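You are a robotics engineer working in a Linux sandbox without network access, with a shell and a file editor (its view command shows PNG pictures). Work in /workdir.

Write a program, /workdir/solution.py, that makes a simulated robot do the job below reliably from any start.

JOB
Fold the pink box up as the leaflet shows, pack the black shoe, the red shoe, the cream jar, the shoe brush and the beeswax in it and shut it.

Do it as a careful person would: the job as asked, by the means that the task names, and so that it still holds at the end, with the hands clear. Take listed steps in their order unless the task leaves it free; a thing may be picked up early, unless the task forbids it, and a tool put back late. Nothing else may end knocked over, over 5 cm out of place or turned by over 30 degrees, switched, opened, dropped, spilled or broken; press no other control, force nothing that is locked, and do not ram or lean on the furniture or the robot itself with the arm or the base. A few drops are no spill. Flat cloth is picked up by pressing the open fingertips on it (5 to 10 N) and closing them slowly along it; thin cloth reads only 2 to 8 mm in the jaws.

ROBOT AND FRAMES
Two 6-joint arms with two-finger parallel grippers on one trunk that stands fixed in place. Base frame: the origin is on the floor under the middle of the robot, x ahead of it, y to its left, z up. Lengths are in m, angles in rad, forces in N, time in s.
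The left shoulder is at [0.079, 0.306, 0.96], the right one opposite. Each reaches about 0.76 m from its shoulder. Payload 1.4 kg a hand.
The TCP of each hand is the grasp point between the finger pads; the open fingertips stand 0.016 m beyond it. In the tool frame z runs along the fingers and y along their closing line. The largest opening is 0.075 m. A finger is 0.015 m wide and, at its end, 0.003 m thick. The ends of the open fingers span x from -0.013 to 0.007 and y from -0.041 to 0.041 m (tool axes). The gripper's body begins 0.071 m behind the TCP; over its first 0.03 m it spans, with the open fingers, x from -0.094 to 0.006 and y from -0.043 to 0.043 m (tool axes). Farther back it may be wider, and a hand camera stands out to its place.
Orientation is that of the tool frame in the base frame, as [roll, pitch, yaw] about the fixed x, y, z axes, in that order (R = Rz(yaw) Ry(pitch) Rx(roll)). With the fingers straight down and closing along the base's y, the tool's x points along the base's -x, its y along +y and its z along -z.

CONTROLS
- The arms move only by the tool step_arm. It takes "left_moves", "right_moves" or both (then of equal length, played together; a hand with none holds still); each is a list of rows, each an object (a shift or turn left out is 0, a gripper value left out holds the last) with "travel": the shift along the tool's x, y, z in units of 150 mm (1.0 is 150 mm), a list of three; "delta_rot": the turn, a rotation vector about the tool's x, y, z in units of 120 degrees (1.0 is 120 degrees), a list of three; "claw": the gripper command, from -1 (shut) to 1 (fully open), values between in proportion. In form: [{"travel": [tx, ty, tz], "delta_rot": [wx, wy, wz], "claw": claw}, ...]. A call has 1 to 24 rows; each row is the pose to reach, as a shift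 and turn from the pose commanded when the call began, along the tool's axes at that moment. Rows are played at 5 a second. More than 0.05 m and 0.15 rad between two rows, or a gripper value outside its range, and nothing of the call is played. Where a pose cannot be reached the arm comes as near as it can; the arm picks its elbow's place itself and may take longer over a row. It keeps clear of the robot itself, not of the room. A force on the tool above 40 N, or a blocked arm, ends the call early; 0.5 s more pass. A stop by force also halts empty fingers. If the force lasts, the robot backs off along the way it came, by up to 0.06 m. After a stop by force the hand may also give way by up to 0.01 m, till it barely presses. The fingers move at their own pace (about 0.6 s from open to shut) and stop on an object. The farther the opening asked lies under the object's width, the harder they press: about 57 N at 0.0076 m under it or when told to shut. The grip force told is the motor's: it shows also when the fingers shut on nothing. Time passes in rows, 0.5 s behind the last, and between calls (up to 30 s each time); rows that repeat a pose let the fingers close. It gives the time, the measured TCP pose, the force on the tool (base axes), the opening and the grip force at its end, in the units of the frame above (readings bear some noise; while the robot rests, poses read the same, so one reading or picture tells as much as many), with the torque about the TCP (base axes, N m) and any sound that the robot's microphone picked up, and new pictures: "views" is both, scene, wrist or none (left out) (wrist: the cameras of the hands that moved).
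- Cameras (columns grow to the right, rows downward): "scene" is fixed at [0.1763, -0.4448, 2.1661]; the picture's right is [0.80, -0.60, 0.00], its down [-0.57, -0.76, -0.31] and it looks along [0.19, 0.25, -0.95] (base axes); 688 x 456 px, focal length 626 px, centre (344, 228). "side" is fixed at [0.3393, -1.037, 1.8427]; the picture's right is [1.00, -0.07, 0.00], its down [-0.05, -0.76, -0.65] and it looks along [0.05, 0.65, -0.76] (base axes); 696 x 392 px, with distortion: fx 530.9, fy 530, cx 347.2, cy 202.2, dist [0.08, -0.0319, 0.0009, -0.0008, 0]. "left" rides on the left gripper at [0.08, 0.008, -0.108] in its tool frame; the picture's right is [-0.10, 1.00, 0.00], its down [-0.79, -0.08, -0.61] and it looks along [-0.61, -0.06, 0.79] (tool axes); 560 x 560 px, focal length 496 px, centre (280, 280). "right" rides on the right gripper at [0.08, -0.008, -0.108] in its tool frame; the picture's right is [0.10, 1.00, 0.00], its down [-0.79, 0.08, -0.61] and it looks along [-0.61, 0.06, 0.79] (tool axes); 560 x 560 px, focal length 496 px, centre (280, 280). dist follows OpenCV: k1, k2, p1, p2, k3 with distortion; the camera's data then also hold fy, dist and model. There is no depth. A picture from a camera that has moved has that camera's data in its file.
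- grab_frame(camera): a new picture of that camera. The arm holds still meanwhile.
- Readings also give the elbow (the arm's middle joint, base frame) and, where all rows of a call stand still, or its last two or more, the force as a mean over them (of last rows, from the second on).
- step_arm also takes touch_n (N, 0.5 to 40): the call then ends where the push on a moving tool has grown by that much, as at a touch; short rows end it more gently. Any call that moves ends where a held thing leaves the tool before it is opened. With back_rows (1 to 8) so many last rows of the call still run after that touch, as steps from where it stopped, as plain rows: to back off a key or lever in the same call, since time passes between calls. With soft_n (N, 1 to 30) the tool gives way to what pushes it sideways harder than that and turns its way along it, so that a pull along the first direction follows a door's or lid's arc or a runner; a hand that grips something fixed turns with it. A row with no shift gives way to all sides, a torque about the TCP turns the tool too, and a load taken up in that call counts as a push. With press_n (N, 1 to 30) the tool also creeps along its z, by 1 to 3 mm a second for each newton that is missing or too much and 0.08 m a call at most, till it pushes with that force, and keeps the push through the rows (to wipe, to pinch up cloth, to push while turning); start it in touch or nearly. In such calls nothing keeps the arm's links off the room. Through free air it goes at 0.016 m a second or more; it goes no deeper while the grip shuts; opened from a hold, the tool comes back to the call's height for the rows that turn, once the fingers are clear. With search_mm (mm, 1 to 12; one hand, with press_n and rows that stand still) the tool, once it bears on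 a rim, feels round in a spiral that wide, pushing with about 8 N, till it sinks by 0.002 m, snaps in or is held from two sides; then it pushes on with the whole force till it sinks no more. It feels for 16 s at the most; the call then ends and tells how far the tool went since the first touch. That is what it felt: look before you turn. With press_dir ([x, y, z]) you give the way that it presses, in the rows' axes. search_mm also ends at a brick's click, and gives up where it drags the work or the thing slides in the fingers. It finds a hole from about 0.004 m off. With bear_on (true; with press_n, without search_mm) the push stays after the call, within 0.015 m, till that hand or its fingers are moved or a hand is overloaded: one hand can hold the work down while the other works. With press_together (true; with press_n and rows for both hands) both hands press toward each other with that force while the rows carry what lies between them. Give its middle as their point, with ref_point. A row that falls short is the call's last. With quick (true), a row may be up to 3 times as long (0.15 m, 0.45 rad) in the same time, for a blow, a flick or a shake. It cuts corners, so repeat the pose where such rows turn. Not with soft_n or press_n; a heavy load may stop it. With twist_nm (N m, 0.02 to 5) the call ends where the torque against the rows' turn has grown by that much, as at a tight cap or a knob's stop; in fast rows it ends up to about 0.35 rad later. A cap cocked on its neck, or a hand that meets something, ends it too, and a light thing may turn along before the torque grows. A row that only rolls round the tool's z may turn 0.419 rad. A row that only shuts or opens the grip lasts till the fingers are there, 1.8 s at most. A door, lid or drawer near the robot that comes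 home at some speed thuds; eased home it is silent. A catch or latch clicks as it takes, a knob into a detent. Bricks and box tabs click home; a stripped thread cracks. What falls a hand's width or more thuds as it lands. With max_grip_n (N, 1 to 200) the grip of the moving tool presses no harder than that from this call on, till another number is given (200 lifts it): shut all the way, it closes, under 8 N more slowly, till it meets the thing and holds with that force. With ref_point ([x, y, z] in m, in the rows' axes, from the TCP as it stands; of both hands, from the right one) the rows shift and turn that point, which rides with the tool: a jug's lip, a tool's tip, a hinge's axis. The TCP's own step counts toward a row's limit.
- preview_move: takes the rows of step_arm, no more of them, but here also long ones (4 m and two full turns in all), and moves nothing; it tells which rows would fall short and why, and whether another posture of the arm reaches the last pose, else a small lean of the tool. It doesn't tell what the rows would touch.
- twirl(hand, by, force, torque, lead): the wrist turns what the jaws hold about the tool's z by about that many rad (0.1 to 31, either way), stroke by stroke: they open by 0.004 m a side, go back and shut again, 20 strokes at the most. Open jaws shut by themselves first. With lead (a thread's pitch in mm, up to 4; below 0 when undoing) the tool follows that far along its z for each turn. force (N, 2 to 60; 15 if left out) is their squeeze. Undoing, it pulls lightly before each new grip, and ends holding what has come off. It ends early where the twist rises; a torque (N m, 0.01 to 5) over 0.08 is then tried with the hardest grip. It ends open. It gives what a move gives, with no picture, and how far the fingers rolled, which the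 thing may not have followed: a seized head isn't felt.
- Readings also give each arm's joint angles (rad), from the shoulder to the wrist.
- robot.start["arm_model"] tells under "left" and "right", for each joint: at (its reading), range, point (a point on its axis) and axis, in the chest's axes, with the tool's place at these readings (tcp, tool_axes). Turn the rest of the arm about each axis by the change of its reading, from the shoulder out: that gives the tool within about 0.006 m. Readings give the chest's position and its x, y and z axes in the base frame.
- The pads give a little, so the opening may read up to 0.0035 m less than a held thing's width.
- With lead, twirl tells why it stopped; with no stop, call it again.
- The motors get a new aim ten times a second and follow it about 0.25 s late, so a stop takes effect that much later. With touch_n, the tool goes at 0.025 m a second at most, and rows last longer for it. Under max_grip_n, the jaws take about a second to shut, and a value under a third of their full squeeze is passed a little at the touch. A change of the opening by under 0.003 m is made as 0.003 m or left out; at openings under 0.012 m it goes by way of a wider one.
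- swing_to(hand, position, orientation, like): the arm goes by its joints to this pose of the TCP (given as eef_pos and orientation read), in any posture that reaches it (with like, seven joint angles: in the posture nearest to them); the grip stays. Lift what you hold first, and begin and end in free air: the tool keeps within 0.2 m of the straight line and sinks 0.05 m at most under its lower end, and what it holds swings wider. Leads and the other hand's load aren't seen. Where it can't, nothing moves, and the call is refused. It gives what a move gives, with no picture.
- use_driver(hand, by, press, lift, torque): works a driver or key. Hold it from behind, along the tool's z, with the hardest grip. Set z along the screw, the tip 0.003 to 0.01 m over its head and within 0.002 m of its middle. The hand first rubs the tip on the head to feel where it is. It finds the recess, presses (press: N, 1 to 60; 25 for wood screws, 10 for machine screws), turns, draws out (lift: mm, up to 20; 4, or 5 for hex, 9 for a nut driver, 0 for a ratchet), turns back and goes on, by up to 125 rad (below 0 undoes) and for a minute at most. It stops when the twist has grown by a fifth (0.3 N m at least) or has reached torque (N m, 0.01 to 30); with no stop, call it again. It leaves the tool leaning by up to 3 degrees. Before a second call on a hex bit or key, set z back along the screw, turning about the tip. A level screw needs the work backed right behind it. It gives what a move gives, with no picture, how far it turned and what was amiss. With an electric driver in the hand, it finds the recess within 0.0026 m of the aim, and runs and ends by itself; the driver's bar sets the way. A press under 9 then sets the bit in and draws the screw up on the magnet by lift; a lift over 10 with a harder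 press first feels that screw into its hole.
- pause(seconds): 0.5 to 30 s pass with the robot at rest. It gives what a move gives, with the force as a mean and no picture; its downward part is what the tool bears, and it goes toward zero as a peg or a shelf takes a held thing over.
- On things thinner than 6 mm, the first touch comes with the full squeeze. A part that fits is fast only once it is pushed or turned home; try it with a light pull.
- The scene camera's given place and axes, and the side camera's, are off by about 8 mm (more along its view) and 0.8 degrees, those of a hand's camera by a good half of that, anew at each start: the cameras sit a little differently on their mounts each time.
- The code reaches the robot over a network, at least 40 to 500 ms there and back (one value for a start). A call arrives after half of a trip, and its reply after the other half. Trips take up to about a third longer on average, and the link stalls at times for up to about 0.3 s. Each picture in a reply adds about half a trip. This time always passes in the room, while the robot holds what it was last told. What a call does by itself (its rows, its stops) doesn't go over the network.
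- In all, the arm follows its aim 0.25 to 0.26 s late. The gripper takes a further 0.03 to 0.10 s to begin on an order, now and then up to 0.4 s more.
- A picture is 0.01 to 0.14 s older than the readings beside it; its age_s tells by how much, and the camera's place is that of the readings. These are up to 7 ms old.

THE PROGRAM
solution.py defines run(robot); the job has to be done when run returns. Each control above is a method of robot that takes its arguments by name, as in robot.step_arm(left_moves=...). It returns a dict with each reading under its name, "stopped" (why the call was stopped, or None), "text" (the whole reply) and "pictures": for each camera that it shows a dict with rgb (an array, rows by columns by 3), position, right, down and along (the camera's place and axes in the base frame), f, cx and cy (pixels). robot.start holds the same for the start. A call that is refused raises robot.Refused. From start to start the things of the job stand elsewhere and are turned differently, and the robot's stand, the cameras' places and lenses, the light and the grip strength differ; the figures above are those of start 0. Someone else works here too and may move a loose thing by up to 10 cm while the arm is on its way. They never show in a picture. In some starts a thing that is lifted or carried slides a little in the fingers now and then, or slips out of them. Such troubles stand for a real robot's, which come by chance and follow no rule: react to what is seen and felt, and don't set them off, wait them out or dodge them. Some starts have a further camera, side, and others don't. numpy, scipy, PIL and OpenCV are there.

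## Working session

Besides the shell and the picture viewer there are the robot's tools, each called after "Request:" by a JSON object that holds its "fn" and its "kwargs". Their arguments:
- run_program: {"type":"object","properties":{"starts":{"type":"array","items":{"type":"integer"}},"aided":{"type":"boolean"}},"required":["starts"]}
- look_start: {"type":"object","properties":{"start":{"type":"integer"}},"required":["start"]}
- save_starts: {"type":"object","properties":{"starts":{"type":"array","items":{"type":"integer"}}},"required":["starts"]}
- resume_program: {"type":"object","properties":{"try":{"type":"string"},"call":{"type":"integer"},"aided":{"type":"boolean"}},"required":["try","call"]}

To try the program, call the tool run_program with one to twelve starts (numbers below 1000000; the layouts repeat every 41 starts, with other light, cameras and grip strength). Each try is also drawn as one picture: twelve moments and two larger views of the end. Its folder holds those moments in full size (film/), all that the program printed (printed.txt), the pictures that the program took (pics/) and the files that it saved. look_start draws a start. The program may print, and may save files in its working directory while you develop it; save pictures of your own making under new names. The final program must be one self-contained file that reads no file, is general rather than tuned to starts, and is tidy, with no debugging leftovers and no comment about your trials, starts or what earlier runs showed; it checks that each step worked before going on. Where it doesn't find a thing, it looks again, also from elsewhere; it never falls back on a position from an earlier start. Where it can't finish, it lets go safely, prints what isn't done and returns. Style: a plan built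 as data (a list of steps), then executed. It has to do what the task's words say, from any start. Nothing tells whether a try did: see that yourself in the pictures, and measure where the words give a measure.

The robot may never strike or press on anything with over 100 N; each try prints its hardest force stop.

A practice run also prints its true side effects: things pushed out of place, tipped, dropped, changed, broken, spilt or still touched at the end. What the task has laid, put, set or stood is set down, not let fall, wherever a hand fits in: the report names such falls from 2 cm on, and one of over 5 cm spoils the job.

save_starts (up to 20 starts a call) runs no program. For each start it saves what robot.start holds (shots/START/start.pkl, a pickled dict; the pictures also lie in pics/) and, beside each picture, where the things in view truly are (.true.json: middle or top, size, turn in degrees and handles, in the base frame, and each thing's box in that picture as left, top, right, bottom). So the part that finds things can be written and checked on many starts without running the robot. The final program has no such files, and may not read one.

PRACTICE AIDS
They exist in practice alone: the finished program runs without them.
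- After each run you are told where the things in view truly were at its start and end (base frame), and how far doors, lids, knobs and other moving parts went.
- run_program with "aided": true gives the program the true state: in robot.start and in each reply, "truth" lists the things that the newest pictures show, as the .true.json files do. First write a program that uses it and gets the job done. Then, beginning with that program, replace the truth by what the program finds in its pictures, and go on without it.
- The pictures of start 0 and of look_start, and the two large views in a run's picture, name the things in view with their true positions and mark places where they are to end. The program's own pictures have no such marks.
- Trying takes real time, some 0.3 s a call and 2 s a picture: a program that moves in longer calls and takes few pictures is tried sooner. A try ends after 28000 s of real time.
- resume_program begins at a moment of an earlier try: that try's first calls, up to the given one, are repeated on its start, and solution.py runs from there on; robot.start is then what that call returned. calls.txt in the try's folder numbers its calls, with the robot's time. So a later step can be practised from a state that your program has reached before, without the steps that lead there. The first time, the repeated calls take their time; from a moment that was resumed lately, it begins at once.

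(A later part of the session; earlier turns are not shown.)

```bash
cd /workdir && cat > scan2.py <<'E'
exec(open('dry.py').read())
import itertools, multiprocessing as mp
def ev(a):
    w.state[:]=0; w.state[:3]=a; out=[]
    for n in ('left side','right side'):
        out.append(arrange(*side_options(cell,n))[0]); w.set_angle(n,81,1)
    for n in ('left front ear','right front ear','left back ear','right back ear'):
        out.append(arrange(*ear_options(cell,n))[0]); w.set_angle(n,80,1)
    return np.maximum(out,-9)
if __name__=='__main__':
    A=list(itertools.product((340,380,420),(-75,0,75),(0,20,45,70,90)))
    t=time.time(); R=mp.get_context('fork').Pool(2).map(ev,A); print(time.time()-t)
    for a,r in zip(A,R): print(a,r.round(0))
E
OMP_NUM_THREADS=1 python3 scan2.py
```

```text
84.69177198410034
(340, -75, 0) [-9. 12. -2. 22.  1. 18.]
(340, -75, 20) [-9.  9. 15. 20. -9. 22.]
(340, -75, 45) [20. 20. 20. 11. -9. 22.]
(340, -75, 70) [22. 21. 22. 20. 13. 22.]
(340, -75, 90) [22. 22. 22. 22. 22. 22.]
(340, 0, 0) [-9.  5.  1. 22.  1. 22.]
(340, 0, 20) [-9. 11. 22. 16. -9. 21.]
(340, 0, 45) [14. 21. 22. 17. -9. 22.]
(340, 0, 70) [21. 21. 22. 22. 16. 22.]
(340, 0, 90) [22. 22. 22. 22. 22. 22.]
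(340, 75, 0) [-9. 11.  1. 18. -1. 22.]
(340, 75, 20) [-9. 13. 22. 17. -9. 22.]
(340, 75, 45) [ 6. 21. 22. 22. -9. 22.]
(340, 75, 70) [20. 21. 22. 22. 14. 22.]
(340, 75, 90) [22. 21. 22. 22. 22. 22.]
(380, -75, 0) [ 3. 14. -4. 22. 20. 13.]
(380, -75, 20) [ 1.  8.  2. 14.  6. 20.]
(380, -75, 45) [11. 18. 10. -9.  9. 22.]
(380, -75, 70) [22. 21. 22. 15. 19. 22.]
(380, -75, 90) [22. 22. 22. 20. 22. 22.]
(380, 0, 0) [ 3. -0. 14. 18. 14. 18.]
(380, 0, 20) [-0. 17. 22. 14.  5. 21.]
(380, 0, 45) [16. 20. 22. 20. 15. 22.]
(380, 0, 70) [22. 21. 22. 20. 22. 22.]
(380, 0, 90) [22. 22. 22. 22. 22. 22.]
(380, 75, 0) [ 3. 14. 20. 13. -3. 22.]
(380, 75, 20) [-0. 15. 22. 11.  5. 22.]
(380, 75, 45) [ 9. 21. 22. 20. 15. 22.]
(380, 75, 70) [21. 21. 22. 22. 20. 22.]
(380, 75, 90) [22. 21. 21. 22. 22. 22.]
(420, -75, 0) [ 8. -9. -9.  9. 16. -2.]
(420, -75, 20) [-9. -9. -9.  7. 11. 20.]
(420, -75, 45) [ 0. 17. -1. -9. -1. 22.]
(420, -75, 70) [14. 20. 13.  8. 13. 22.]
(420, -75, 90) [22. 22. 20. 20. 20. 22.]
(420, 0, 0) [-1. -9.  5. 18.  5. 15.]
(420, 0, 20) [ 5.  0.  7. -9.  2. 20.]
(420, 0, 45) [16. 18. 17. -9. 15. 22.]
(420, 0, 70) [22. 21. 22. 15. 22. 22.]
(420, 0, 90) [22. 22. 20. 20. 22. 22.]
(420, 75, 0) [10. -9. 16.  1. -9.  9.]
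(420, 75, 20) [14. 13. 22. -9. 12. 19.]
(420, 75, 45) [13. 18. 22. 12. 20. 19.]
(420, 75, 70) [21. 18. 22. 16. 22. 22.]
(420, 75, 90) [22. 22. 20. 20. 22. 19.]
```

```bash
cd /workdir && cat top.py; python3 top.py 13 21 7 0 4 18; cat shots/13/*scene*.true.json | head -c 1500; ls shots/13 shots/13/pics 2>/dev/null
```

```text
from t0 import *
import sys
ns=list(map(int,sys.argv[1:])); T=[]
for n in ns:
    s=pickle.load(open(f'shots/{n}/start.pkl','rb')); pic=s['pictures']['scene']; p,R=cam(pic)
    gx,gy=np.meshgrid(np.arange(0.95,0.0,-0.004),np.arange(0.6,-0.8,-0.004),indexing='ij'); X=np.c_[gx.ravel(),gy.ravel(),np.full(gx.size,.74)]
    u=proj(pic,p,R,X).astype(np.float32).reshape(*gx.shape,2); I=cv2.remap(pic['rgb'],u[...,0],u[...,1],cv2.INTER_LINEAR)
    for y in (.3,-.3): cv2.circle(I,(int((.6-y)/.004),int((.95-.06)/.004)),int(.53/.004),(0,255,0),1)
    for x in (.2,.4,.6): cv2.line(I,(0,int((.95-x)/.004)),(10,int((.95-x)/.004)),(255,255,0),1)
    cv2.putText(I,str(n),(5,18),0,.6,(255,255,0),2); T.append(I)
while len(T)%5: T.append(T[0]*0)
cv2.imwrite('v/a.png',np.vstack([np.hstack(T[i:i+5]) for i in range(0,len(T),5)])[...,::-1])
shots/13:
pics
start.pkl

shots/13/pics:
000_left.json
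000_left.png
000_left.true.json
000_right.json
000_right.png
000_right.true.json
000_scene.json
000_scene.png
000_scene.true.json
000_side.json
000_side.png
000_side.true.jsoncat: 'shots/13/*scene*.true.json': No such file or directory
```

```bash
cd /workdir && python3 top.py 13 21 7 0 4 18 1 2 3 5 6 8 9 10 11; python3 -c "
import json
for t in json.load(open('shots/13/pics/000_scene.true.json')): print(t)" | cut -c1-260
```

```text
time_s
things
```

View /workdir/v/a.png

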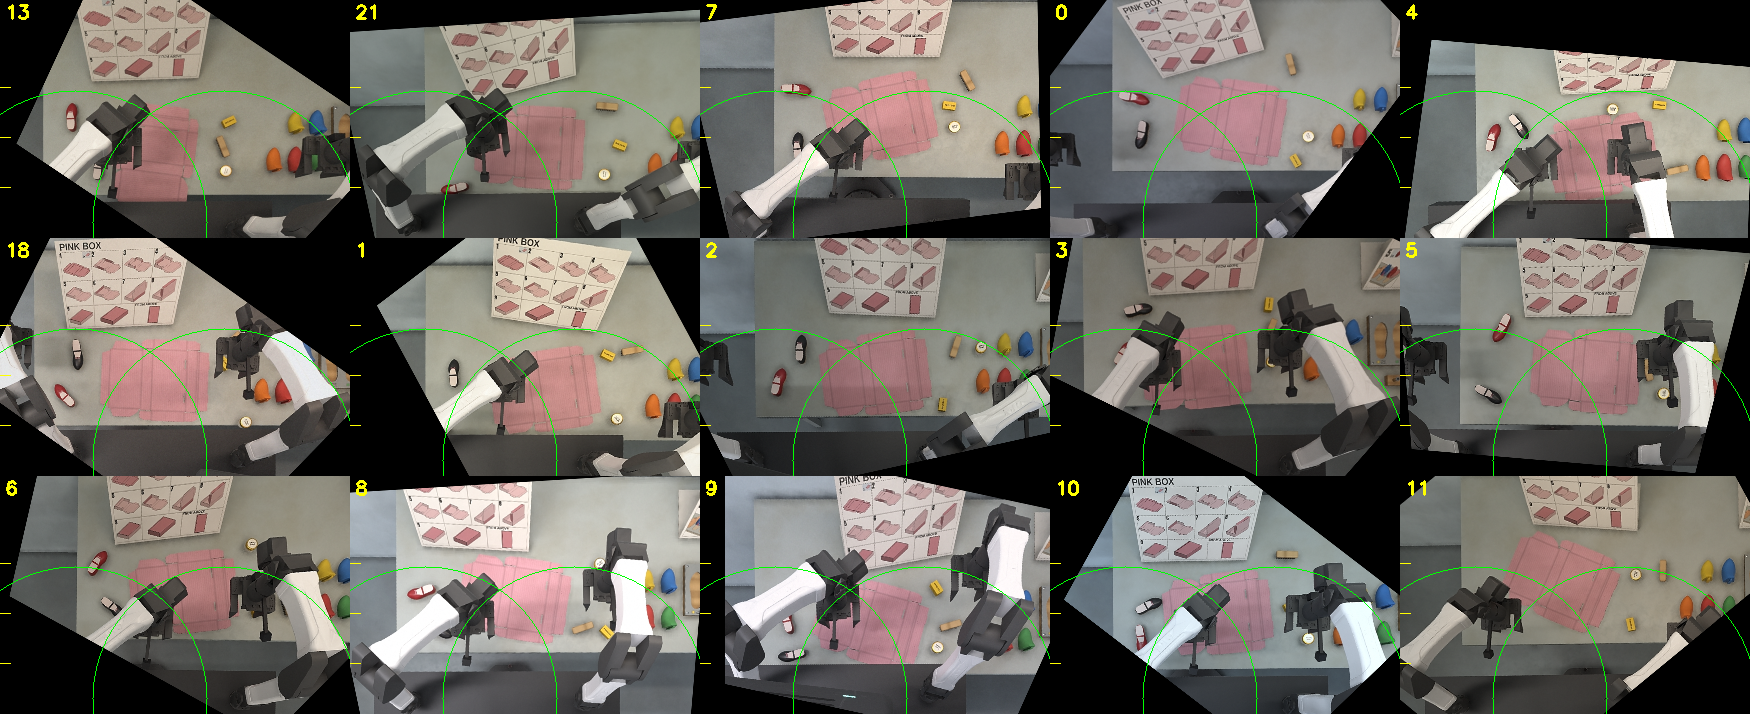

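```bash
cd /workdir && cat > src/h_move.py <<'E'
# ---------------------------------------------------------------- sliding the blank

class Press:
    """Shut fingertips that press on a spot of the blank and take it along."""

    FORCE, DRAG = 9.0, 0.38

    def __init__(self, arm, spot, lean):
        self.arm, self.spot, self.lean = arm, spot, lean

    def at(self, box, height=0.0, force=(0, 0, 0)):
        point = apply(box, (*self.spot, CARD + height))
        end = np.array([-FINGER_END * np.sign(self.lean), 0, TIP])
        return Pose(shift(*point) @ upright(self.arm.hand, point, self.lean) @ shift(*-end), 0.0, force, end)

    def along(self, boxes):
        ways = unit(np.gradient([apply(box, (*self.spot, 0)) for box in boxes], axis=0))
        return [self.at(box, 0, self.FORCE * (self.DRAG * way - (0, 0, 1))) for box, way in zip(boxes, ways)]


def glide(start, goal, count):
    """The blank's poses on the way, its middle going straight."""
    middle = shift(y=50)
    a, b = start @ middle, goal @ middle
    turn = turn_of(inverse(a) @ b)[2]
    return [shift(*(b - a)[:3, 3] * share) @ a @ rz(turn * share) @ inverse(middle) for share in np.linspace(0, 1, count)]


def slide_options(cell, goal, edge):
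    boxes, obstacles = glide(cell.world.box(), goal, 4), raised(cell.world)
    sweeps = {hand: [] for hand in HANDS}
    for spot in [(x, y) for x in (-100, -50, 0, 50, 100) for y in (-135, -90, -40, 20, 90, 150, 215)]:
        if min(apply(box, (*spot, 0))[0] for box in boxes) < edge + 25:
            continue
        for hand, arm in cell.arms.items():
            options = [Press(arm, spot, lean) for lean in (0, 15, 30)]
            options = [(Sweep(arm, [press.at(boxes[0], 60), *press.along(boxes), press.at(goal, 60)]), press)
                       for press in options]
            sweep, press = max(options, key=lambda option: option[0].room - option[1].lean / 10)
            if sweep.room > 3 and (not len(obstacles) or hand_clearance(press.at(boxes[0]).tool, 0, obstacles) > 6):
                sweeps[hand].append((sweep, press))
    best = (-np.inf, None, None)
    for left, left_press in sweeps["left"]:
        for right, right_press in sweeps["right"]:
            apart = np.linalg.norm(np.subtract(left_press.spot, right_press.spot))
            score = min(left.room, right.room) + min(apart - 220, 0) / 8
            if score > best[0]:
                score = min(score, between(left.balls, right.balls) - 10)
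                best = max(best, (score, left_press, right_press), key=lambda option: option[0])
    return best


def slide(cell, goal, edge):
    world = cell.world
    score, *presses = slide_options(cell, goal, edge)
    print("slide", score, [(p.spot, p.lean) for p in presses])
    start = world.box()
    way = max(np.linalg.norm(apply(goal, (*press.spot, 0)) - apply(start, (*press.spot, 0))) for press in presses)
    boxes = glide(start, goal, int(way / 9) + 3)

    def both(poses, step):
        return cell.play({press.arm: press.arm.rows(poses(press), step, 8) for press in presses})

    for press in presses:
        press.arm.swing(press.at(start, 60))
    both(lambda press: [press.at(start, 8)], 20)
    both(lambda press: [press.at(start), press.at(start, 0, (0, 0, -press.FORCE)), press.along(boxes)[0]], 6)
    both(lambda press: press.along(boxes)[1:], 45)
    both(lambda press: [press.at(goal, 0, (0, 0, -press.FORCE)), press.at(goal), press.at(goal, 60)], 12)
    park(cell)
    world.state[world.BOX] = *goal[:2, 3], bearing(*goal[:2, 0])
    world.doubt_box(30, 10)
    view = cell.look("scene")
    return world.see_box(view, world.search_box(view, 40, 20, grain=4), (4, 3, 2, 2))


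E
python3 - <<'E'
s=open('src/f_plan.py').read()
s=s.replace("""        distances = np.linalg.norm(mine[:, :, :, None] - others[:, :, None], axis=-1)
        return (distances - np.maximum(RADII[:, None] + RADII, 10)).min()""","""        return between(mine, others)""")
s=s.replace('''class Sweep:''','''def between(these, those):
    """The least room between the balls of two arms, pose by pose."""
    distances = np.linalg.norm(these[..., :, None, :] - those[..., None, :, :], axis=-1)
    return (distances - np.maximum(RADII[:, None] + RADII, 10)).min()


class Sweep:''')
open('src/f_plan.py','w').write(s)
s=open('dev.py').read()
s=s[:s.index('def slide(')]
open('dev.py','w').write(s)
E
cat > y4.py <<'E'
def run(robot):
    cell = begin(robot); DEV.strict = True; w = cell.world
    park(cell); print(find_blank(cell), [calibrate(cell, h) for h in HANDS]); scene(cell); checkpoint(cell, 'cal')
    print(slide(cell, shift(385, -10, TABLE) @ rz(55), 255), w.state[:3], truebox()); checkpoint(cell, 'slid')
    for n in ('left side', 'right side'): fold_side(cell, n); scene(cell); checkpoint(cell, n.replace(' ', '_'))
    for n in ('left front ear', 'right front ear', 'left back ear', 'right back ear'): fold_ear(cell, n); scene(cell)
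    checkpoint(cell, 'ears')
E
./mk.sh y4.py
```

```text
(no output)
```

Request:
{"fn": "run_program", "kwargs": {"starts": [18], "aided": true}}

```text
start 18: the program crashed; ended at 306 s after 149 calls; force stops 0; side effects: none; picture: runs/056_start18/film.png
truly, at the start (base frame, m): pink box middle [0.369, -0.078, 0.741], turned -2.0 degrees; black shoe middle [0.467, 0.286, 0.755], turned 96.0 degrees; pink box inside top [0.369, -0.077, 0.743], turned -2.0 degrees; red shoe middle [0.308, 0.339, 0.755], turned -48.0 degrees; cream jar middle [0.199, -0.373, 0.755], turned 26.0 degrees; shoe brush middle [0.521, -0.323, 0.753], turned -135.0 degrees; beeswax middle [0.433, -0.295, 0.751], turned -139.0 degrees; pink box inner wall middle [0.363, -0.215, 0.741], turned to 0.0 degrees (shut 90.0, open 0.0); pink box wall top middle [0.364, -0.192, 0.741], turned to -0.0 degrees (shut 90.0, open 0.0); pink box front wall middle [0.365, -0.168, 0.741], turned to -0.0 degrees (shut 90.0, open 0.0); pink box left front ear middle [0.223, -0.164, 0.741], turned to 0.0 degrees (shut 90.0, open 0.0); pink box left side middle [0.227, -0.072, 0.741], turned to 0.0 degrees (shut 90.0, open 0.0); pink box right front ear middle [0.507, -0.175, 0.741], turned to 0.0 degrees (shut 90.0, open 0.0); orange last forepart middle [0.326, -0.445, 0.767], turned -90.0 degrees; pink box right side middle [0.511, -0.084, 0.741], turned to 0.0 degrees (shut 90.0, open 0.0); pink box back wall middle [0.372, 0.011, 0.741], turned to -0.0 degrees (shut 90.0, open 0.0)
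truly, at the end (base frame, m): pink box middle [0.395, -0.02, 0.741], turned 36.0 degrees; black shoe middle [0.467, 0.286, 0.755], turned 96.0 degrees; pink box inside top [0.394, -0.019, 0.743], turned 36.0 degrees; red shoe middle [0.308, 0.339, 0.755], turned -48.0 degrees; cream jar middle [0.199, -0.373, 0.755], turned 26.0 degrees; shoe brush middle [0.521, -0.323, 0.753], turned -135.0 degrees; beeswax middle [0.433, -0.295, 0.751], turned -139.0 degrees; red last forepart middle [0.327, -0.53, 0.767], turned -90.0 degrees; green last forepart middle [0.326, -0.615, 0.767], turned -90.0 degrees; orange last forepart middle [0.326, -0.445, 0.767], turned -90.0 degrees; yellow last forepart middle [0.471, -0.53, 0.767], turned -90.0 degrees; blue last forepart middle [0.471, -0.615, 0.767], turned -90.0 degrees; pink box lid flap middle [0.244, 0.185, 0.742], turned to 0.0 degrees (shut 90.0, open 0.0)
truly, parts that move: pink box inner wall turns from 90 (shut) to 0 (open) degrees: 0 at the start, 0 to 0.2 on the way, 0.1 at the end; pink box wall top turns from 90 (shut) to 0 (open) degrees: -0 at the start, -0.1 to -0 on the way, -0.1 at the end; pink box front wall turns from 90 (shut) to 0 (open) degrees: -0 at the start, -0 to 0.1 on the way, 0.1 at the end; pink box left front ear turns from 90 (shut) to 0 (open) degrees: 0 at the start, 0 to 1.4 on the way, 0.8 at the end; pink box left side turns from 90 (shut) to 0 (open) degrees: 0 at the start, 0 to 94.2 on the way, 62.1 at the end; pink box right front ear turns from 90 (shut) to 0 (open) degrees: 0 at the start, 0 to 0 on the way, 0 at the end; pink box right side turns from 90 (shut) to 0 (open) degrees: 0 at the start, 0 to 13.8 on the way, 0.1 at the end; pink box back wall turns from 90 (shut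) to 0 (open) degrees: -0 at the start, -0 to 0.1 on the way, 0 at the end
P [-5.8 -0.5] g42 SL66
  rel tip [46.1  6.4] P [-0.2 -1.5] g57 SL32
  90 tip [-5.9 29. ] P [-4.5  2.1] g25 SL93
  140 tip [-52.6  18.3] P [-0.2 -0.6] g24 SL62
  rel tip [36.1 60.7] P [-0.1 -0.9] g57 SL53
scene 0.93 [397.  -16.5  35.6] SL57 | 396 -18 z741 yaw36 t0 
CHECKPOINT left_side call 89 t167
== right side score 18 left {'sense': -1, 'along': 0, 'pitch': -20} (array([-50.,   0.]), [0.25, 0.07, -0.97])
  down tip [47.2 -1.5] P [-0.1 -2. ] g57 SL53
  push tip [35.1 -1.5] P [-9.8 -1.5] g58 SL53
  6 tip [34.4  0.5] P [-9.6  1.2] g58 SL53 SR3
  9 tip [34.3  2.4] P [-9.5  1.5] g58 SL53 SR5
  12 tip [33.3  6.3] P [-9.4  1.4] g58 SL53 SR10
  15 tip [32.9  7.8] P [-9.2  1.8] g58 SL53 SR13
  18 tip [32.1  8.8] P [-9.1  2.6] g58 SL53 SR14
  21 tip [-31.2  10.7] P [-1.3  0.9] g57 SL53
  rel tip [46.2 10.9] P [ 0.  -0.1] g57 SL53
  push tip [32.9 -1.8] P [-6.7 -1.3] g58 SL53
  up tip [-29.5  24.8] P [ 0.1 -0. ] g41 SL53
  rel tip [47.4  9.9] P [-0.1 -1.1] g58 SL53
  90 tip [-42.1  26.6] P [0.2 0.2] g24 SL53
  140 tip [-60.8   2.1] P [-0.3 -1.3] g24 SL53
  rel tip [38.7 63.8] P [-0.1 -1. ] g56 SL53
scene 0.71 [397.8 -16.3  35.7] SL56 SR81 | 394 -19 z741 yaw36 t0 
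CHECKPOINT right_side call 132 t261
== left front ear score 21 right {} (array([50.,  0.]), [-0.0, -0.0, -1.0])
  over miss [-17.6 -10.   -3.6] P [-0.1  0.8  0.6] g0 SL71 FL1
  rel miss [ 0.7 -0.9 -0.1] P [ 0.   0.2 -0.2] g0 SL62 FL1
scene 0.56 [398.6 -16.3  35.8] SL56 SR81 FL80 | 395 -20 z741 yaw36 t0 
Traceback (most recent call last):
  File "solution.py", line 1161, in run
    for n in ('left front ear', 'right front ear', 'left back ear', 'right back ear'): fold_ear(cell, n); scene(cell)
                                                                                       ~~~~~~~~^^^^^^^^^
  File "solution.py", line 1012, in fold_ear
    note(name, score, stroke, hold)
    ~~~~^^^^^^^^^^^^^^^^^^^^^^^^^^^
  File "solution.py", line 1150, in note
    print('==', name, 'score %.0f' % score, way.arm.hand, {k: v for k, v in way.__dict__.items() if isinstance(v, (int, float))}, hold and (apply(inverse(DEV.cell.world.box()) @ hold.frame, (0,0,0))[:2], hold.turn[:3,2].round(2).tolist()))
                                            ^^^^^^^
AttributeError: 'NoneType' object has no attribute 'arm'
```

```bash
cd /workdir && head -32 runs/056_start18/printed.txt; ls runs/056_start18/ runs/056_start18/film
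```

```text
True [np.True_, np.True_]
scene 0.97 [374.4 -75.7  -2.5]  | 369 -78 z741 yaw-2 t0 
CHECKPOINT cal call 34 t48
slide 22.0 [((-50, 90), 0), ((-50, -135), 0)]
0.966996699669967 [395.  -18.6  35.4] 391 -21 z742 yaw36 t0
CHECKPOINT slid call 47 t77
== left side score 11 right {'sense': 1, 'along': 0, 'pitch': 20} (array([50.,  0.]), [0.0, -0.0, -1.0])
  down tip [45.5 -1.5] P [-0.4 -3.8] g57 
  push tip [38.4 -0.5] P [-10.9  -3.2] g59 
  6 tip [38.   1.4] P [-10.4   0.7] g59 SL3
  9 tip [37.8  4.1] P [-10.5   0.5] g59 SL7
  12 tip [36.7  6.5] P [-10.4   0.9] g59 SL10
  15 tip [35.5  8.9] P [-10.4   1. ] g59 SL14
  18 tip [35.  11.7] P [-10.3   1.4] g59 SL18
  21 tip [34.2 13.2] P [-10.4   1.1] g59 SL20
  24 tip [32.6 14.7] P [-10.2   1. ] g58 SL22
  rel tip [47.8  9.7] P [-0.1 -0.1] g58 SL6
  push tip [34.4 -0.9] P [-7.1 -1.6] g58 SL6
  up tip [11.4 32.9] P [-5.8 -0.5] g42 SL66
  rel tip [46.1  6.4] P [-0.2 -1.5] g57 SL32
  90 tip [-5.9 29. ] P [-4.5  2.1] g25 SL93
  140 tip [-52.6  18.3] P [-0.2 -0.6] g24 SL62
  rel tip [36.1 60.7] P [-0.1 -0.9] g57 SL53
scene 0.93 [397.  -16.5  35.6] SL57 | 396 -18 z741 yaw36 t0 
CHECKPOINT left_side call 89 t167
== right side score 18 left {'sense': -1, 'along': 0, 'pitch': -20} (array([-50.,   0.]), [0.25, 0.07, -0.97])
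  down tip [47.2 -1.5] P [-0.1 -2. ] g57 SL53
  push tip [35.1 -1.5] P [-9.8 -1.5] g58 SL53
  6 tip [34.4  0.5] P [-9.6  1.2] g58 SL53 SR3
  9 tip [34.3  2.4] P [-9.5  1.5] g58 SL53 SR5
  12 tip [33.3  6.3] P [-9.4  1.4] g58 SL53 SR10
  15 tip [32.9  7.8] P [-9.2  1.8] g58 SL53 SR13
runs/056_start18/:
calls.txt
ck_cal.pkl
ck_left_side.pkl
ck_right_side.pkl
ck_slid.pkl
film
film.png
pics
printed.txt
solution.py
view_003.pkl
view_005.pkl
view_007.pkl
view_009.pkl
view_011.pkl
view_013.pkl
view_015.pkl
view_017.pkl
view_020.pkl
view_022.pkl
view_024.pkl
view_026.pkl
view_028.pkl
view_030.pkl
view_032.pkl
view_034.pkl
view_047.pkl
view_050.pkl
view_089.pkl
view_092.pkl
view_132.pkl
view_134.pkl
view_149.pkl

runs/056_start18/film:
00_0s.png
01_21s.png
02_37s.png
03_55s.png
04_76s.png
05_97s.png
06_115s.png
07_152s.png
08_177s.png
09_222s.png
10_262s.png
11_306s.png
```

View /workdir/runs/056_start18/film.png

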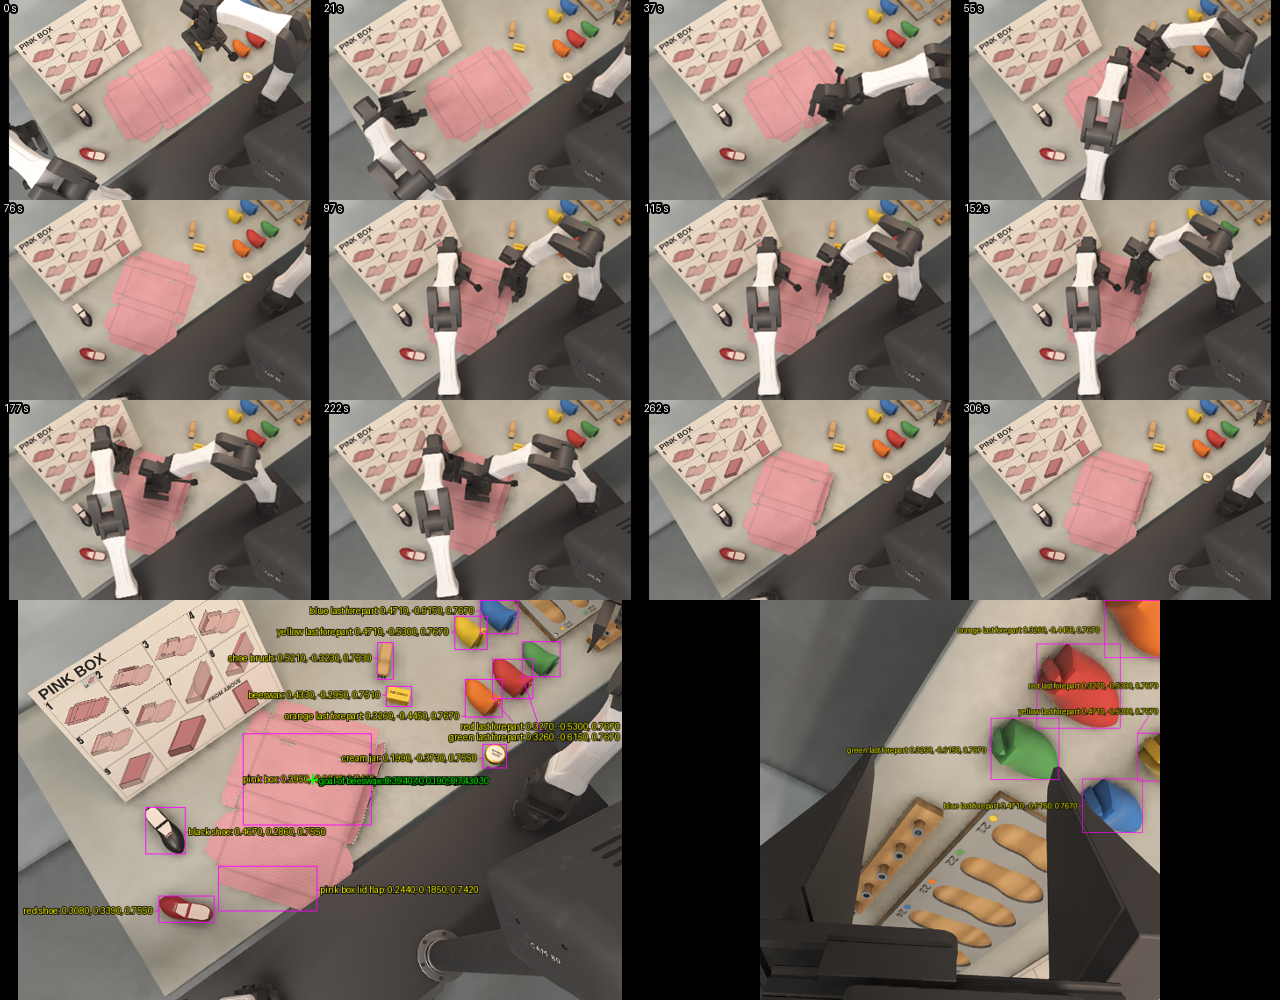

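```bash
cd /workdir
python3 - <<'E'
s=open('src/f_plan.py').read()
s=s.replace('''    def __init__(self, arm, frame, sense, along, pitch):
        self.arm, self.frame, self.sense, self.along, self.pitch = arm, frame, sense, along, pitch
''','''    def __init__(self, arm, frame, sense, pitch, along=0.0):
        self.arm, self.frame, self.sense, self.along, self.pitch = arm, frame, sense, along, pitch
''')
s=s.replace('''    def push(self):
        return (self.arm.push() @ self.frame[:3, :3])[::2]
''','''    def push(self):
        return (self.arm.push() @ self.frame[:3, :3])[::2]

    def miss(self):
        """How far the fingertip is from where it was sent, in the base frame."""
        return apply(self.arm.tool() - self.arm.goal.tool, self.arm.goal.at)
''')
s=s.replace('''    def __init__(self, arm, box, spot, roll, lean, gap=OPEN):
        self.arm, self.gap = arm, gap
''','''    def __init__(self, arm, box, spot, roll, lean, force, gap=OPEN):
        self.arm, self.force, self.gap = arm, force, gap
''')
s=s.replace('''    def at(self, height, press=0.0, aside=(0, 0, 0)):
        return Pose(self.frame @ shift(z=height) @ self.turn @ shift(*-self.spot), self.gap,
                    np.add((0, 0, -press), aside), self.spot)
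''','''    def at(self, height, share=0.0):
        return Pose(self.frame @ shift(z=height) @ self.turn @ shift(*-self.spot), self.gap,
                    self.frame[:3, :3] @ self.force * share, self.spot)
''')
s=s.replace("HOLD = 22.0                 # N with which a hand holds the blank down\n","")
a=s.index('def arrange(')
s=s[:a]+'''def usable(options, obstacles):
    """The options, given as (choice, poses, cost), that have room, as (choice, sweep, cost) and the best first."""
    sweeps = [(choice, Sweep(choice.arm, poses, obstacles), cost) for choice, poses, cost in options]
    return sorted([option for option in sweeps if option[1].room > 0], key=lambda option: option[2] - option[1].room)


def arrange(ways, holds=None, obstacles=()):
    """The best working way, with the best hold by the other hand if holds are given, and their score."""
    best, ways = (-np.inf, None, None), usable(ways, obstacles)
    if holds is None:
        return (ways[0][1].room - ways[0][2], ways[0][0], None) if ways else best
    holds = usable(holds, obstacles)
    for way, sweep, cost in ways:
        for hold, held, hold_cost in holds:
            bound = min(sweep.room, held.room) - cost - hold_cost
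            if hold.arm is not way.arm and bound > best[0]:
                score = min(bound, sweep.beside(held) - cost - hold_cost)
                best = max(best, (score, way, hold), key=lambda option: option[0])
    return best


'''
open('src/f_plan.py','w').write(s)

s=open('src/g_fold.py').read()
a=s.index('def holds(');b=s.index('class EarStroke')
s=s[:a]+'''def holds(cell, spots, rolls, force):
    box = cell.world.box()
    options = [(Hold(arm, box, spot, roll + flip, lean, force), abs(lean) / 15)
               for arm in cell.arms.values() for spot in spots for roll in rolls for flip in (0, 180)
               for lean in (-30, -15, 0, 15)]
    return [(hold, [hold.at(65), hold.at(32), hold.at(0), hold.at(0, 1)], cost) for hold, cost in options]


def take_places(cell, way, hover, hold=None):
    """Bring the working hand over its place, look, and set the other hand down on the blank."""
    world, before = cell.world, cell.world.box()
    park(cell, OTHER[way.arm.hand])
    way.arm.swing(Pose(hover.tool, OPEN))
    world.doubt_box(3, 1)
    world.see_box(cell.look(way.arm.hand))
    moved = world.box() @ inverse(before)
    way.frame = moved @ way.frame
    if hold:
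        hold.frame = moved @ hold.frame
        hold.arm.swing(hold.at(65))
        hold.arm.move(hold.at(10))
        hold.arm.settle(1.5)
        hold.arm.move(hold.at(0), hold.at(0, 1), step=5)


def leave_places(cell, way, hold=None):
    if hold:
        hold.arm.move(hold.at(0), step=8)
        hold.arm.move(hold.at(65))
    park(cell, OTHER[way.arm.hand], way.arm.hand)


class SideStroke(Finger):
    """The outer finger's pad lifts a side wall by its edge."""

    WIDTH, YIELD, FIRM = 41.1, 5.7, 13.0

    def __init__(self, arm, frame, sense, pitch, lean):
        super().__init__(arm, frame, sense, pitch)
        self.lean = lean

    def beside(self, height, force=(0, 0), off=5.0):
        return self.at(self.WIDTH + off, height - CARD / 2, self.lean, self.WIDTH + 16, force)

    def along_arc(self, angle, rest, overlap, most):
        """The pose with the wall at an angle, its edge so far up the pad, and the force that this takes."""
        need = self.YIELD * np.clip((angle - rest) / (18 + 0.4 * rest), 0, 1)
        inward = min(most, max(need, 2.0) / max(sin(angle), 0.01)) if overlap else most
        lift = (need - inward * sin(angle)) / max(cos(angle), 0.3)
        x, z = self.WIDTH * cos(angle) + CARD / 2 * sin(angle), self.WIDTH * sin(angle) - CARD / 2 * cos(angle)
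        return self.at(x - overlap * sin(self.lean), z - overlap * cos(self.lean), self.lean, self.WIDTH + 16, (-inward, lift))

    def outline(self):
        return [self.beside(60), self.along_arc(0, 0, 0, self.FIRM), self.along_arc(24, 0, 0, self.FIRM),
                self.along_arc(50, 5, 3, 8), self.along_arc(80, 5, 3, 8)]


def lift_side_options(cell, name):
    frame, outward = crease_frame(cell.world, name), np.sign(CREASE[name][0, 3])
    strokes = [SideStroke(arm, frame, sense, pitch, lean) for arm in cell.arms.values() for sense in (1, -1)
               for pitch in (-30, -20, -10, 0, 10, 20) for lean in (5, 15, 25)]
    return ([(stroke, stroke.outline(), abs(stroke.pitch) / 8 + abs(stroke.lean - 15) / 10) for stroke in strokes],
            holds(cell, [(-outward * x, 0) for x in (30, 60, 90)], (-35, -15, 0, 15, 35), (3.5 * outward, 0, -24)),
            raised(cell.world, name, name.replace("side", "front ear"), name.replace("side", "back ear")))


def touch_table(finger, above, down):
    """Set the fingertip on the table, and take the height read there for the table's."""
    finger.arm.move(above)
    finger.arm.settle()
    finger.arm.move(Pose(down.tool, down.gap, at=down.at), down, step=5)
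    if -1.5 < finger.miss()[2] < 5:
        finger.frame = shift(z=finger.miss()[2]) @ finger.frame


def meet_edge(stroke, force):
    """Push the pad against the flap's edge, and take the place where it stops for the edge's."""
    touch_table(stroke, stroke.beside(10), stroke.beside(0, (0, -2)))
    show("down", stroke)
    stroke.arm.move(stroke.beside(0, (-3, -2), 0), stroke.beside(0, (-force, -1), 0), step=6)
    show("push", stroke)
    stroke.frame = shift(*np.clip(stroke.miss()[:2], -10, 10)) @ stroke.frame
    stroke.arm.move(stroke.beside(0, (-force, -1), 0), step=6)
    show("anch", stroke)


def lift_side(cell, name):
    score, stroke, hold = arrange(*lift_side_options(cell, name))
    note(name, score, stroke, hold)
    arm = stroke.arm
    take_places(cell, stroke, stroke.beside(60), hold)
    frame = stroke.frame
    meet_edge(stroke, stroke.FIRM)
    for angle in range(8, 38, 4):
        arm.move(stroke.along_arc(angle, 0, 0, stroke.FIRM), step=3)
        show(angle, stroke)
        if stroke.place()[1] > stroke.WIDTH * sin(23) - CARD / 2 or stroke.push()[0] > -6:
            break
    if stroke.push()[0] > -6:
        arm.move(stroke.at(-20, 25, stroke.lean, arm.goal.gap))
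    stroke.frame = frame
    arm.move(stroke.beside(12), step=12)
    meet_edge(stroke, 8)
    arm.move(*[stroke.along_arc(angle, 5, 3, 8) for angle in range(10, 81, 5)], step=3)
    show("up", stroke)
    stroke.frame = frame
    arm.move(stroke.beside(35), stroke.beside(60), step=10)
    show("rel", stroke)
    leave_places(cell, stroke, hold)
    cell.world.set_angle(name, 43, 10)


class Clamp(Finger):
    """The jaws take a raised flap from its free edge and turn it round its crease; the table holds the rest flat."""

    def __init__(self, arm, frame, sense, pitch, radius, along=0.0):
        super().__init__(arm, frame, sense, pitch, along)
        self.radius = radius

    def around(self, angle, inner=0.0, outer=0.0, back=0.0, press=0.0):
        """The tool in line with the flap at an angle, the pads so far to its inner and outer side."""
        radius = self.radius + back
        return self.at(radius * cos(angle) + outer * sin(angle), radius * sin(angle) - outer * cos(angle),
                       90 - angle, inner + outer, (0, -press))


def bend_side_options(cell, name):
    frame = crease_frame(cell.world, name)
    clamps = [Clamp(arm, frame, sense, pitch, 15) for arm in cell.arms.values() for sense in (1, -1)
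              for pitch in (-40, -30, -20, -10, 0, 10, 20)]
    return ([(clamp, [clamp.around(75, 8, 32, 60), clamp.around(75, 8, 32), clamp.around(110), clamp.around(145, press=3)],
              abs(clamp.pitch) / 8) for clamp in clamps], None,
            raised(cell.world, name, name.replace("side", "front ear"), name.replace("side", "back ear")))


def bend_side(cell, name):
    score, clamp, _ = arrange(*bend_side_options(cell, name))
    note(name, score, clamp)
    arm = clamp.arm
    take_places(cell, clamp, clamp.around(75, 8, 32, 60))
    arm.move(clamp.around(75, 8, 32, 30))
    arm.settle(1.5)
    arm.move(clamp.around(75, 8, 32))
    show("astride", clamp)
    arm.move(*[clamp.around(75, 8, outer) for outer in (24, 16, 8)], *[clamp.around(75, half, half) for half in (4, 0, 0, 0)])
    show("clamped", clamp)
    arm.move(*[clamp.around(angle, press=3) for angle in range(80, 146, 5)], turn=5)
    cell.call("pause", seconds=4)
    show("over", clamp)
    arm.move(*[clamp.around(angle) for angle in range(135, 84, -10)])
    arm.move(*[clamp.around(85, 12, 12)] * 3, clamp.around(85, 12, 12, 60))
    show("rel", clamp)
    leave_places(cell, clamp)
    cell.world.set_angle(name, 83, 5)


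'''+s[b:]
s=s.replace("holds(cell, [(-outward * x, 0) for x in (50, 75)], (-45, 0, 45, 90))","holds(cell, [(-outward * x, 0) for x in (50, 75)], (-45, 0, 45, 90), (0, 0, -12))")
s=s.replace("take_places(cell, stroke, Pose(stroke.at(-20, False, 45).tool, OPEN), hold)","take_places(cell, stroke, stroke.at(-20, False, 45), hold)")
open('src/g_fold.py','w').write(s)

s=open('src/h_move.py').read()
s=s.replace("for spot in [(x, y) for x in (-100, -50, 0, 50, 100) for y in (-135, -90, -40, 20, 90, 150, 215)]:","for spot in [(sign * x, y) for sign in (-1, 1) for x, y in ((100, -138), (105, -90), (142, -94), (142, 88), (105, 88),\n                                                                 (133, 180), (90, 252), (60, -138), (60, 88))]:")
s=s.replace('''    both(lambda press: [press.at(goal, 0, (0, 0, -press.FORCE))''','''    print([(p.arm.tool() - p.arm.goal.tool)[:3, 3] for p in presses])
    both(lambda press: [press.at(goal, 0, (0, 0, -press.FORCE))''')
open('src/h_move.py','w').write(s)
s=open('dev.py').read()
s=s.replace("'P', f.push(), 'g%.0f'","'P', f.arm.push() @ f.frame[:3,:3], 'g%.0f'")
open('dev.py','w').write(s)
E
cat > scan2.py <<'E'
exec(open('dry.py').read())
import itertools, multiprocessing as mp
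def ev(a):
    w.state[:]=0; w.state[:3]=a; out=[]
    for n in ('left side','right side'):
        out.append(arrange(*lift_side_options(cell,n))[0]); w.set_angle(n,43,1)
        out.append(arrange(*bend_side_options(cell,n))[0]); w.set_angle(n,83,1)
    return np.maximum(out,-9)
if __name__=='__main__':
    A=list(itertools.product((350,390,430),(-75,0,75),(30,45,60,75,90)))
    t=time.time(); R=mp.get_context('fork').Pool(2).map(ev,A); print(time.time()-t)
    for i in range(0,len(A),5): print(A[i][:2],*[' '.join('%2.0f'%v for v in r)+' |' for r in R[i:i+5]])
E
OMP_NUM_THREADS=1 python3 scan2.py
```

```text
44.20472311973572
(350, -75) -9 -9  5  8 | 12 -9 16 16 | 21 -9 21 13 | 22 13 22  8 | 22 16 22  8 |
(350, 0) -9 -9  8 13 |  1  7 20 16 | 13 -9 21 18 | 21 -2 21 16 | 22 10 22 10 |
(350, 75) -9  0  8 16 | -9 12 20 18 |  7 18 21 18 | 20 16 21 18 | 22  8 22 16 |
(390, -75) -9 10 -2  8 |  1  3  9 13 | 14 -1 19 13 | 22 11 22  8 | 22 16 22  8 |
(390, 0) -9 16  3  8 |  4 16 13 13 | 16 13 21 16 | 21  2 22 13 | 22  8 22  8 |
(390, 75) -9 16  4 12 | -3 18 17 16 |  9 16 21 18 | 20 13 21 18 | 22  8 21 16 |
(430, -75) -9 10 -9  2 | -9  8  3  8 | -9  2 13  8 | 12  8 21  8 | 20 13 22  2 |
(430, 0) -2 13 -2  2 |  5 13  5  9 | 13  8 17 16 | 21  2 22 13 | 22  8 22  8 |
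(430, 75)  5 14 -3  3 | -9 16  8 13 | 12 16 18 16 | 20 11 21 16 | 22  2 18 13 |
```

```bash
cd /workdir && cat > y4.py <<'E'
def run(robot):
    cell = begin(robot); DEV.strict = True; w = cell.world
    print(slide(cell, shift(390, 0, TABLE) @ rz(62), 245), w.state[:3], truebox()); checkpoint(cell, 'slid')
    for n in ('left side', 'right side'): lift_side(cell, n); scene(cell); checkpoint(cell, 'lift_'+n[0]); bend_side(cell, n); scene(cell); checkpoint(cell, 'bend_'+n[0])
    for n in ('left front ear', 'right front ear', 'left back ear', 'right back ear'): fold_ear(cell, n); scene(cell)
    checkpoint(cell, 'ears')
E
./mk.sh y4.py runs/056_start18/ck_cal.pkl
```

```text
call 34
```

Request:
{"fn": "resume_program", "kwargs": {"try": "056_start18", "call": 34, "aided": true}}

```text
start 18: the program crashed; ended at 313 s after 127 calls; force stops 0; side effects: none; picture: runs/057_start18/film.png
truly, at the start (base frame, m): pink box middle [0.369, -0.078, 0.741], turned -2.0 degrees; black shoe middle [0.467, 0.286, 0.755], turned 96.0 degrees; pink box inside top [0.369, -0.077, 0.743], turned -2.0 degrees; red shoe middle [0.308, 0.339, 0.755], turned -48.0 degrees; cream jar middle [0.199, -0.373, 0.755], turned 26.0 degrees; shoe brush middle [0.521, -0.323, 0.753], turned -135.0 degrees; beeswax middle [0.433, -0.295, 0.751], turned -139.0 degrees; pink box inner wall middle [0.363, -0.215, 0.741], turned to 0.0 degrees (shut 90.0, open 0.0); pink box wall top middle [0.364, -0.192, 0.741], turned to -0.0 degrees (shut 90.0, open 0.0); pink box front wall middle [0.365, -0.168, 0.741], turned to -0.0 degrees (shut 90.0, open 0.0); pink box left front ear middle [0.223, -0.164, 0.741], turned to 0.0 degrees (shut 90.0, open 0.0); pink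 box left side middle [0.227, -0.072, 0.741], turned to 0.0 degrees (shut 90.0, open 0.0); pink box right front ear middle [0.507, -0.175, 0.741], turned to 0.0 degrees (shut 90.0, open 0.0); orange last forepart middle [0.326, -0.445, 0.767], turned -90.0 degrees; pink box right side middle [0.511, -0.084, 0.741], turned to 0.0 degrees (shut 90.0, open 0.0); pink box back wall middle [0.372, 0.011, 0.741], turned to -0.0 degrees (shut 90.0, open 0.0)
truly, at the end (base frame, m): pink box middle [0.4, -0.021, 0.741], turned 40.0 degrees; black shoe middle [0.467, 0.286, 0.755], turned 96.0 degrees; pink box inside top [0.399, -0.02, 0.743], turned 40.0 degrees; red shoe middle [0.308, 0.339, 0.755], turned -48.0 degrees; cream jar middle [0.199, -0.373, 0.755], turned 26.0 degrees; shoe brush middle [0.521, -0.323, 0.753], turned -135.0 degrees; beeswax middle [0.433, -0.295, 0.751], turned -139.0 degrees; red last forepart middle [0.327, -0.53, 0.767], turned -90.0 degrees; green last forepart middle [0.326, -0.615, 0.767], turned -90.0 degrees; orange last forepart middle [0.326, -0.445, 0.767], turned -90.0 degrees; yellow last forepart middle [0.471, -0.53, 0.767], turned -90.0 degrees; blue last forepart middle [0.471, -0.615, 0.767], turned -90.0 degrees
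truly, parts that move: pink box inner wall turns from 90 (shut) to 0 (open) degrees: 0 at the start, 0 to 0.2 on the way, 0.2 at the end; pink box wall top turns from 90 (shut) to 0 (open) degrees: -0 at the start, -0.1 to -0 on the way, -0.1 at the end; pink box front wall turns from 90 (shut) to 0 (open) degrees: -0 at the start, -0.1 to 0.1 on the way, 0.1 at the end; pink box left front ear turns from 90 (shut) to 0 (open) degrees: 0 at the start, 0 to 0 on the way, 0 at the end; pink box left side turns from 90 (shut) to 0 (open) degrees: 0 at the start, 0 to 0.3 on the way, 0.1 at the end; pink box right front ear turns from 90 (shut) to 0 (open) degrees: 0 at the start, -0.4 to 0.6 on the way, 0 at the end; pink box right side turns from 90 (shut) to 0 (open) degrees: 0 at the start, 0 to 5.2 on the way, 0 at the end; pink box back wall turns from 90 (shut) to 0 (open) degrees: -0 at the start, -0 to 0.1 on the way, 0 at the end
  40.4] SL94 | 401 -19 z741 yaw41 t0 
CHECKPOINT bend_l call 92 t171
== right side score 7 left {'sense': -1, 'along': 0.0, 'pitch': -20, 'lean': 15} (array([-60.,   0.]), [0.26, 0.0, -0.97])
  down tip [48.7 -1.5] P [-0.2 -0.1 -2.1] g56 BL1
  push tip [34.8 -1.9] P [-12.3  -0.5  -1.4] g58 BL1
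  anch tip [40.6 -1.2] P [-12.5  -0.8  -1.9] g58 BL1
  8 tip [40.3  2. ] P [-12.4  -0.3   0.9] g58 SR4 BL1
  12 tip [40.   2.8] P [-12.3  -0.1   1.9] g58 SR5 BL1
  16 tip [-57.1  11.2] P [ 0.4 -0.1  0.9] g56 BL1
  down tip [47.6 -1.5] P [-0.5  0.1 -1.9] g56 BL1
  push tip [35.1 -1.2] P [-7.6 -0.3 -1.5] g57 BL1
  anch tip [40.9 -1.4] P [-7.8  0.1 -1.1] g57 BL1
  up tip [-35.4  36. ] P [-0.1 -0.1 -0.2] g56 BL1
  rel tip [46.4 58.3] P [-0.2 -0.2  0. ] g56 BL1
scene 0.61 [405.5 -15.5  40.5] SL94 SR31 | 401 -19 z741 yaw41 t0 
CHECKPOINT lift_r call 126 t236
== right side score 9 left {'sense': -1, 'along': 0.0, 'pitch': -20, 'radius': 15} None
  astride tip [16.6 16.4] P [-0.  -0.3 -0.8] g40 
  clamped tip [ 3.9 12.2] P [0.  0.1 0.6] g0 
  over tip [-13.8   2.4] P [ 0.2 -0.2 -2. ] g0 
  rel tip [19.3 71.4] P [0.1 0.3 0.7] g24 
scene 0.49 [405.5 -15.5  40.5] SL94 SR83 | 400 -21 z741 yaw40 t0 
CHECKPOINT bend_r call 141 t267
== left front ear score 22 right {} (array([50.,  0.]), [0.0, 0.0, -1.0])
  over miss [-15.7  -5.7  -3.5] P [ 0.  -0.2  0.7] g0 
  rel miss [ 0.5 -1.  -0.5] P [-0.   0.3  0.1] g0 
scene 0.49 [403.3 -17.5  40.2] SL93 SR83 FL80 | 400 -21 z741 yaw40 t0 
Traceback (most recent call last):
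  File "solution.py", line 1215, in run
    for n in ('left front ear', 'right front ear', 'left back ear', 'right back ear'): fold_ear(cell, n); scene(cell)
                                                                                       ~~~~~~~~^^^^^^^^^
  File "solution.py", line 1065, in fold_ear
    note(name, score, stroke, hold)
    ~~~~^^^^^^^^^^^^^^^^^^^^^^^^^^^
  File "solution.py", line 1205, in note
    print('==', name, 'score %.0f' % score, way.arm.hand, {k: v for k, v in way.__dict__.items() if isinstance(v, (int, float))}, hold and (apply(inverse(DEV.cell.world.box()) @ hold.frame, (0,0,0))[:2], hold.turn[:3,2].round(2).tolist()))
                                            ^^^^^^^
AttributeError: 'NoneType' object has no attribute 'arm'
```

```bash
cd /workdir; cat runs/057*/printed.txt | cut -c1-170
```

```text
slide 22.0 [((-60, 88), 0), ((-60, -138), 0)]
[array([ 4.4, -5.1, -1.4]), array([-16.5,  -9.6,  -0.9])]
0.9731543624161074 [404.9 -16.6  40.3] 401 -19 z742 yaw40 t0
CHECKPOINT slid call 47 t78
== left side score 2 right {'sense': 1, 'along': 0.0, 'pitch': 20, 'lean': 25} (array([30., -0.]), [0.0, -0.0, -1.0])
  down tip [46.6 -1.5] P [-1.5 -1.5 -5.1] g57 BL1
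  push tip [40.1 -0.6] P [-13.7  -0.6  -1.7] g58 BL1
  anch tip [41.2 -0.7] P [-13.5  -0.5  -1.6] g58 BL1
  8 tip [-44.   46.1] P [-1.7 -0.7 -0.4] g57 FR1
  down tip [46.5 -1.5] P [-0.9 -1.2 -4.2] g57 BL1
  push tip [39.6  0. ] P [-9.3 -1.5 -3. ] g58 BL1
  anch tip [41.7 -0.8] P [-9.1 -1.1 -2.3] g58 BL1
  up tip [-30.9  52.7] P [0.6 0.4 0.6] g57 
  rel tip [47.6 56.3] P [ 0.2 -0.1  0.6] g57 BL1
scene 0.95 [403.9 -16.6  40.3] SL14 | 401 -19 z741 yaw40 t0 
CHECKPOINT lift_l call 80 t143
== left side score 16 left {'sense': 1, 'along': 0.0, 'pitch': -10, 'radius': 15} None
  astride tip [14.4 11.8] P [ 0.3 -0.   0.2] g40 BL1
  clamped tip [ 2.7 12.2] P [ 0.1 -0.2  1. ] g0 BL1
  over tip [-16.1   1.2] P [ 0.6  0.4 -1.8] g0 BL1
  rel tip [17.4 71.4] P [ 0.2 -0.   0.7] g24 BL1
scene 0.68 [404.8 -15.9  40.4] SL94 | 401 -19 z741 yaw41 t0 
CHECKPOINT bend_l call 92 t171
== right side score 7 left {'sense': -1, 'along': 0.0, 'pitch': -20, 'lean': 15} (array([-60.,   0.]), [0.26, 0.0, -0.97])
  down tip [48.7 -1.5] P [-0.2 -0.1 -2.1] g56 BL1
  push tip [34.8 -1.9] P [-12.3  -0.5  -1.4] g58 BL1
  anch tip [40.6 -1.2] P [-12.5  -0.8  -1.9] g58 BL1
  8 tip [40.3  2. ] P [-12.4  -0.3   0.9] g58 SR4 BL1
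  12 tip [40.   2.8] P [-12.3  -0.1   1.9] g58 SR5 BL1
  16 tip [-57.1  11.2] P [ 0.4 -0.1  0.9] g56 BL1
  down tip [47.6 -1.5] P [-0.5  0.1 -1.9] g56 BL1
  push tip [35.1 -1.2] P [-7.6 -0.3 -1.5] g57 BL1
  anch tip [40.9 -1.4] P [-7.8  0.1 -1.1] g57 BL1
  up tip [-35.4  36. ] P [-0.1 -0.1 -0.2] g56 BL1
  rel tip [46.4 58.3] P [-0.2 -0.2  0. ] g56 BL1
scene 0.61 [405.5 -15.5  40.5] SL94 SR31 | 401 -19 z741 yaw41 t0 
CHECKPOINT lift_r call 126 t236
== right side score 9 left {'sense': -1, 'along': 0.0, 'pitch': -20, 'radius': 15} None
  astride tip [16.6 16.4] P [-0.  -0.3 -0.8] g40 
  clamped tip [ 3.9 12.2] P [0.  0.1 0.6] g0 
  over tip [-13.8   2.4] P [ 0.2 -0.2 -2. ] g0 
  rel tip [19.3 71.4] P [0.1 0.3 0.7] g24 
scene 0.49 [405.5 -15.5  40.5] SL94 SR83 | 400 -21 z741 yaw40 t0 
CHECKPOINT bend_r call 141 t267
== left front ear score 22 right {} (array([50.,  0.]), [0.0, 0.0, -1.0])
  over miss [-15.7  -5.7  -3.5] P [ 0.  -0.2  0.7] g0 
  rel miss [ 0.5 -1.  -0.5] P [-0.   0.3  0.1] g0 
scene 0.49 [403.3 -17.5  40.2] SL93 SR83 FL80 | 400 -21 z741 yaw40 t0 
Traceback (most recent call last):
  File "solution.py", line 1215, in run
    for n in ('left front ear', 'right front ear', 'left back ear', 'right back ear'): fold_ear(cell, n); scene(cell)
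                                                                                       ~~~~~~~~^^^^^^^^^
  File "solution.py", line 1065, in fold_ear
    note(name, score, stroke, hold)
    ~~~~^^^^^^^^^^^^^^^^^^^^^^^^^^^
  File "solution.py", line 1205, in note
    print('==', name, 'score %.0f' % score, way.arm.hand, {k: v for k, v in way.__dict__.items() if isinstance(v, (int, float))}, hold and (apply(inverse(DEV.cell.world.b
                                            ^^^^^^^
AttributeError: 'NoneType' object has no attribute 'arm'
```

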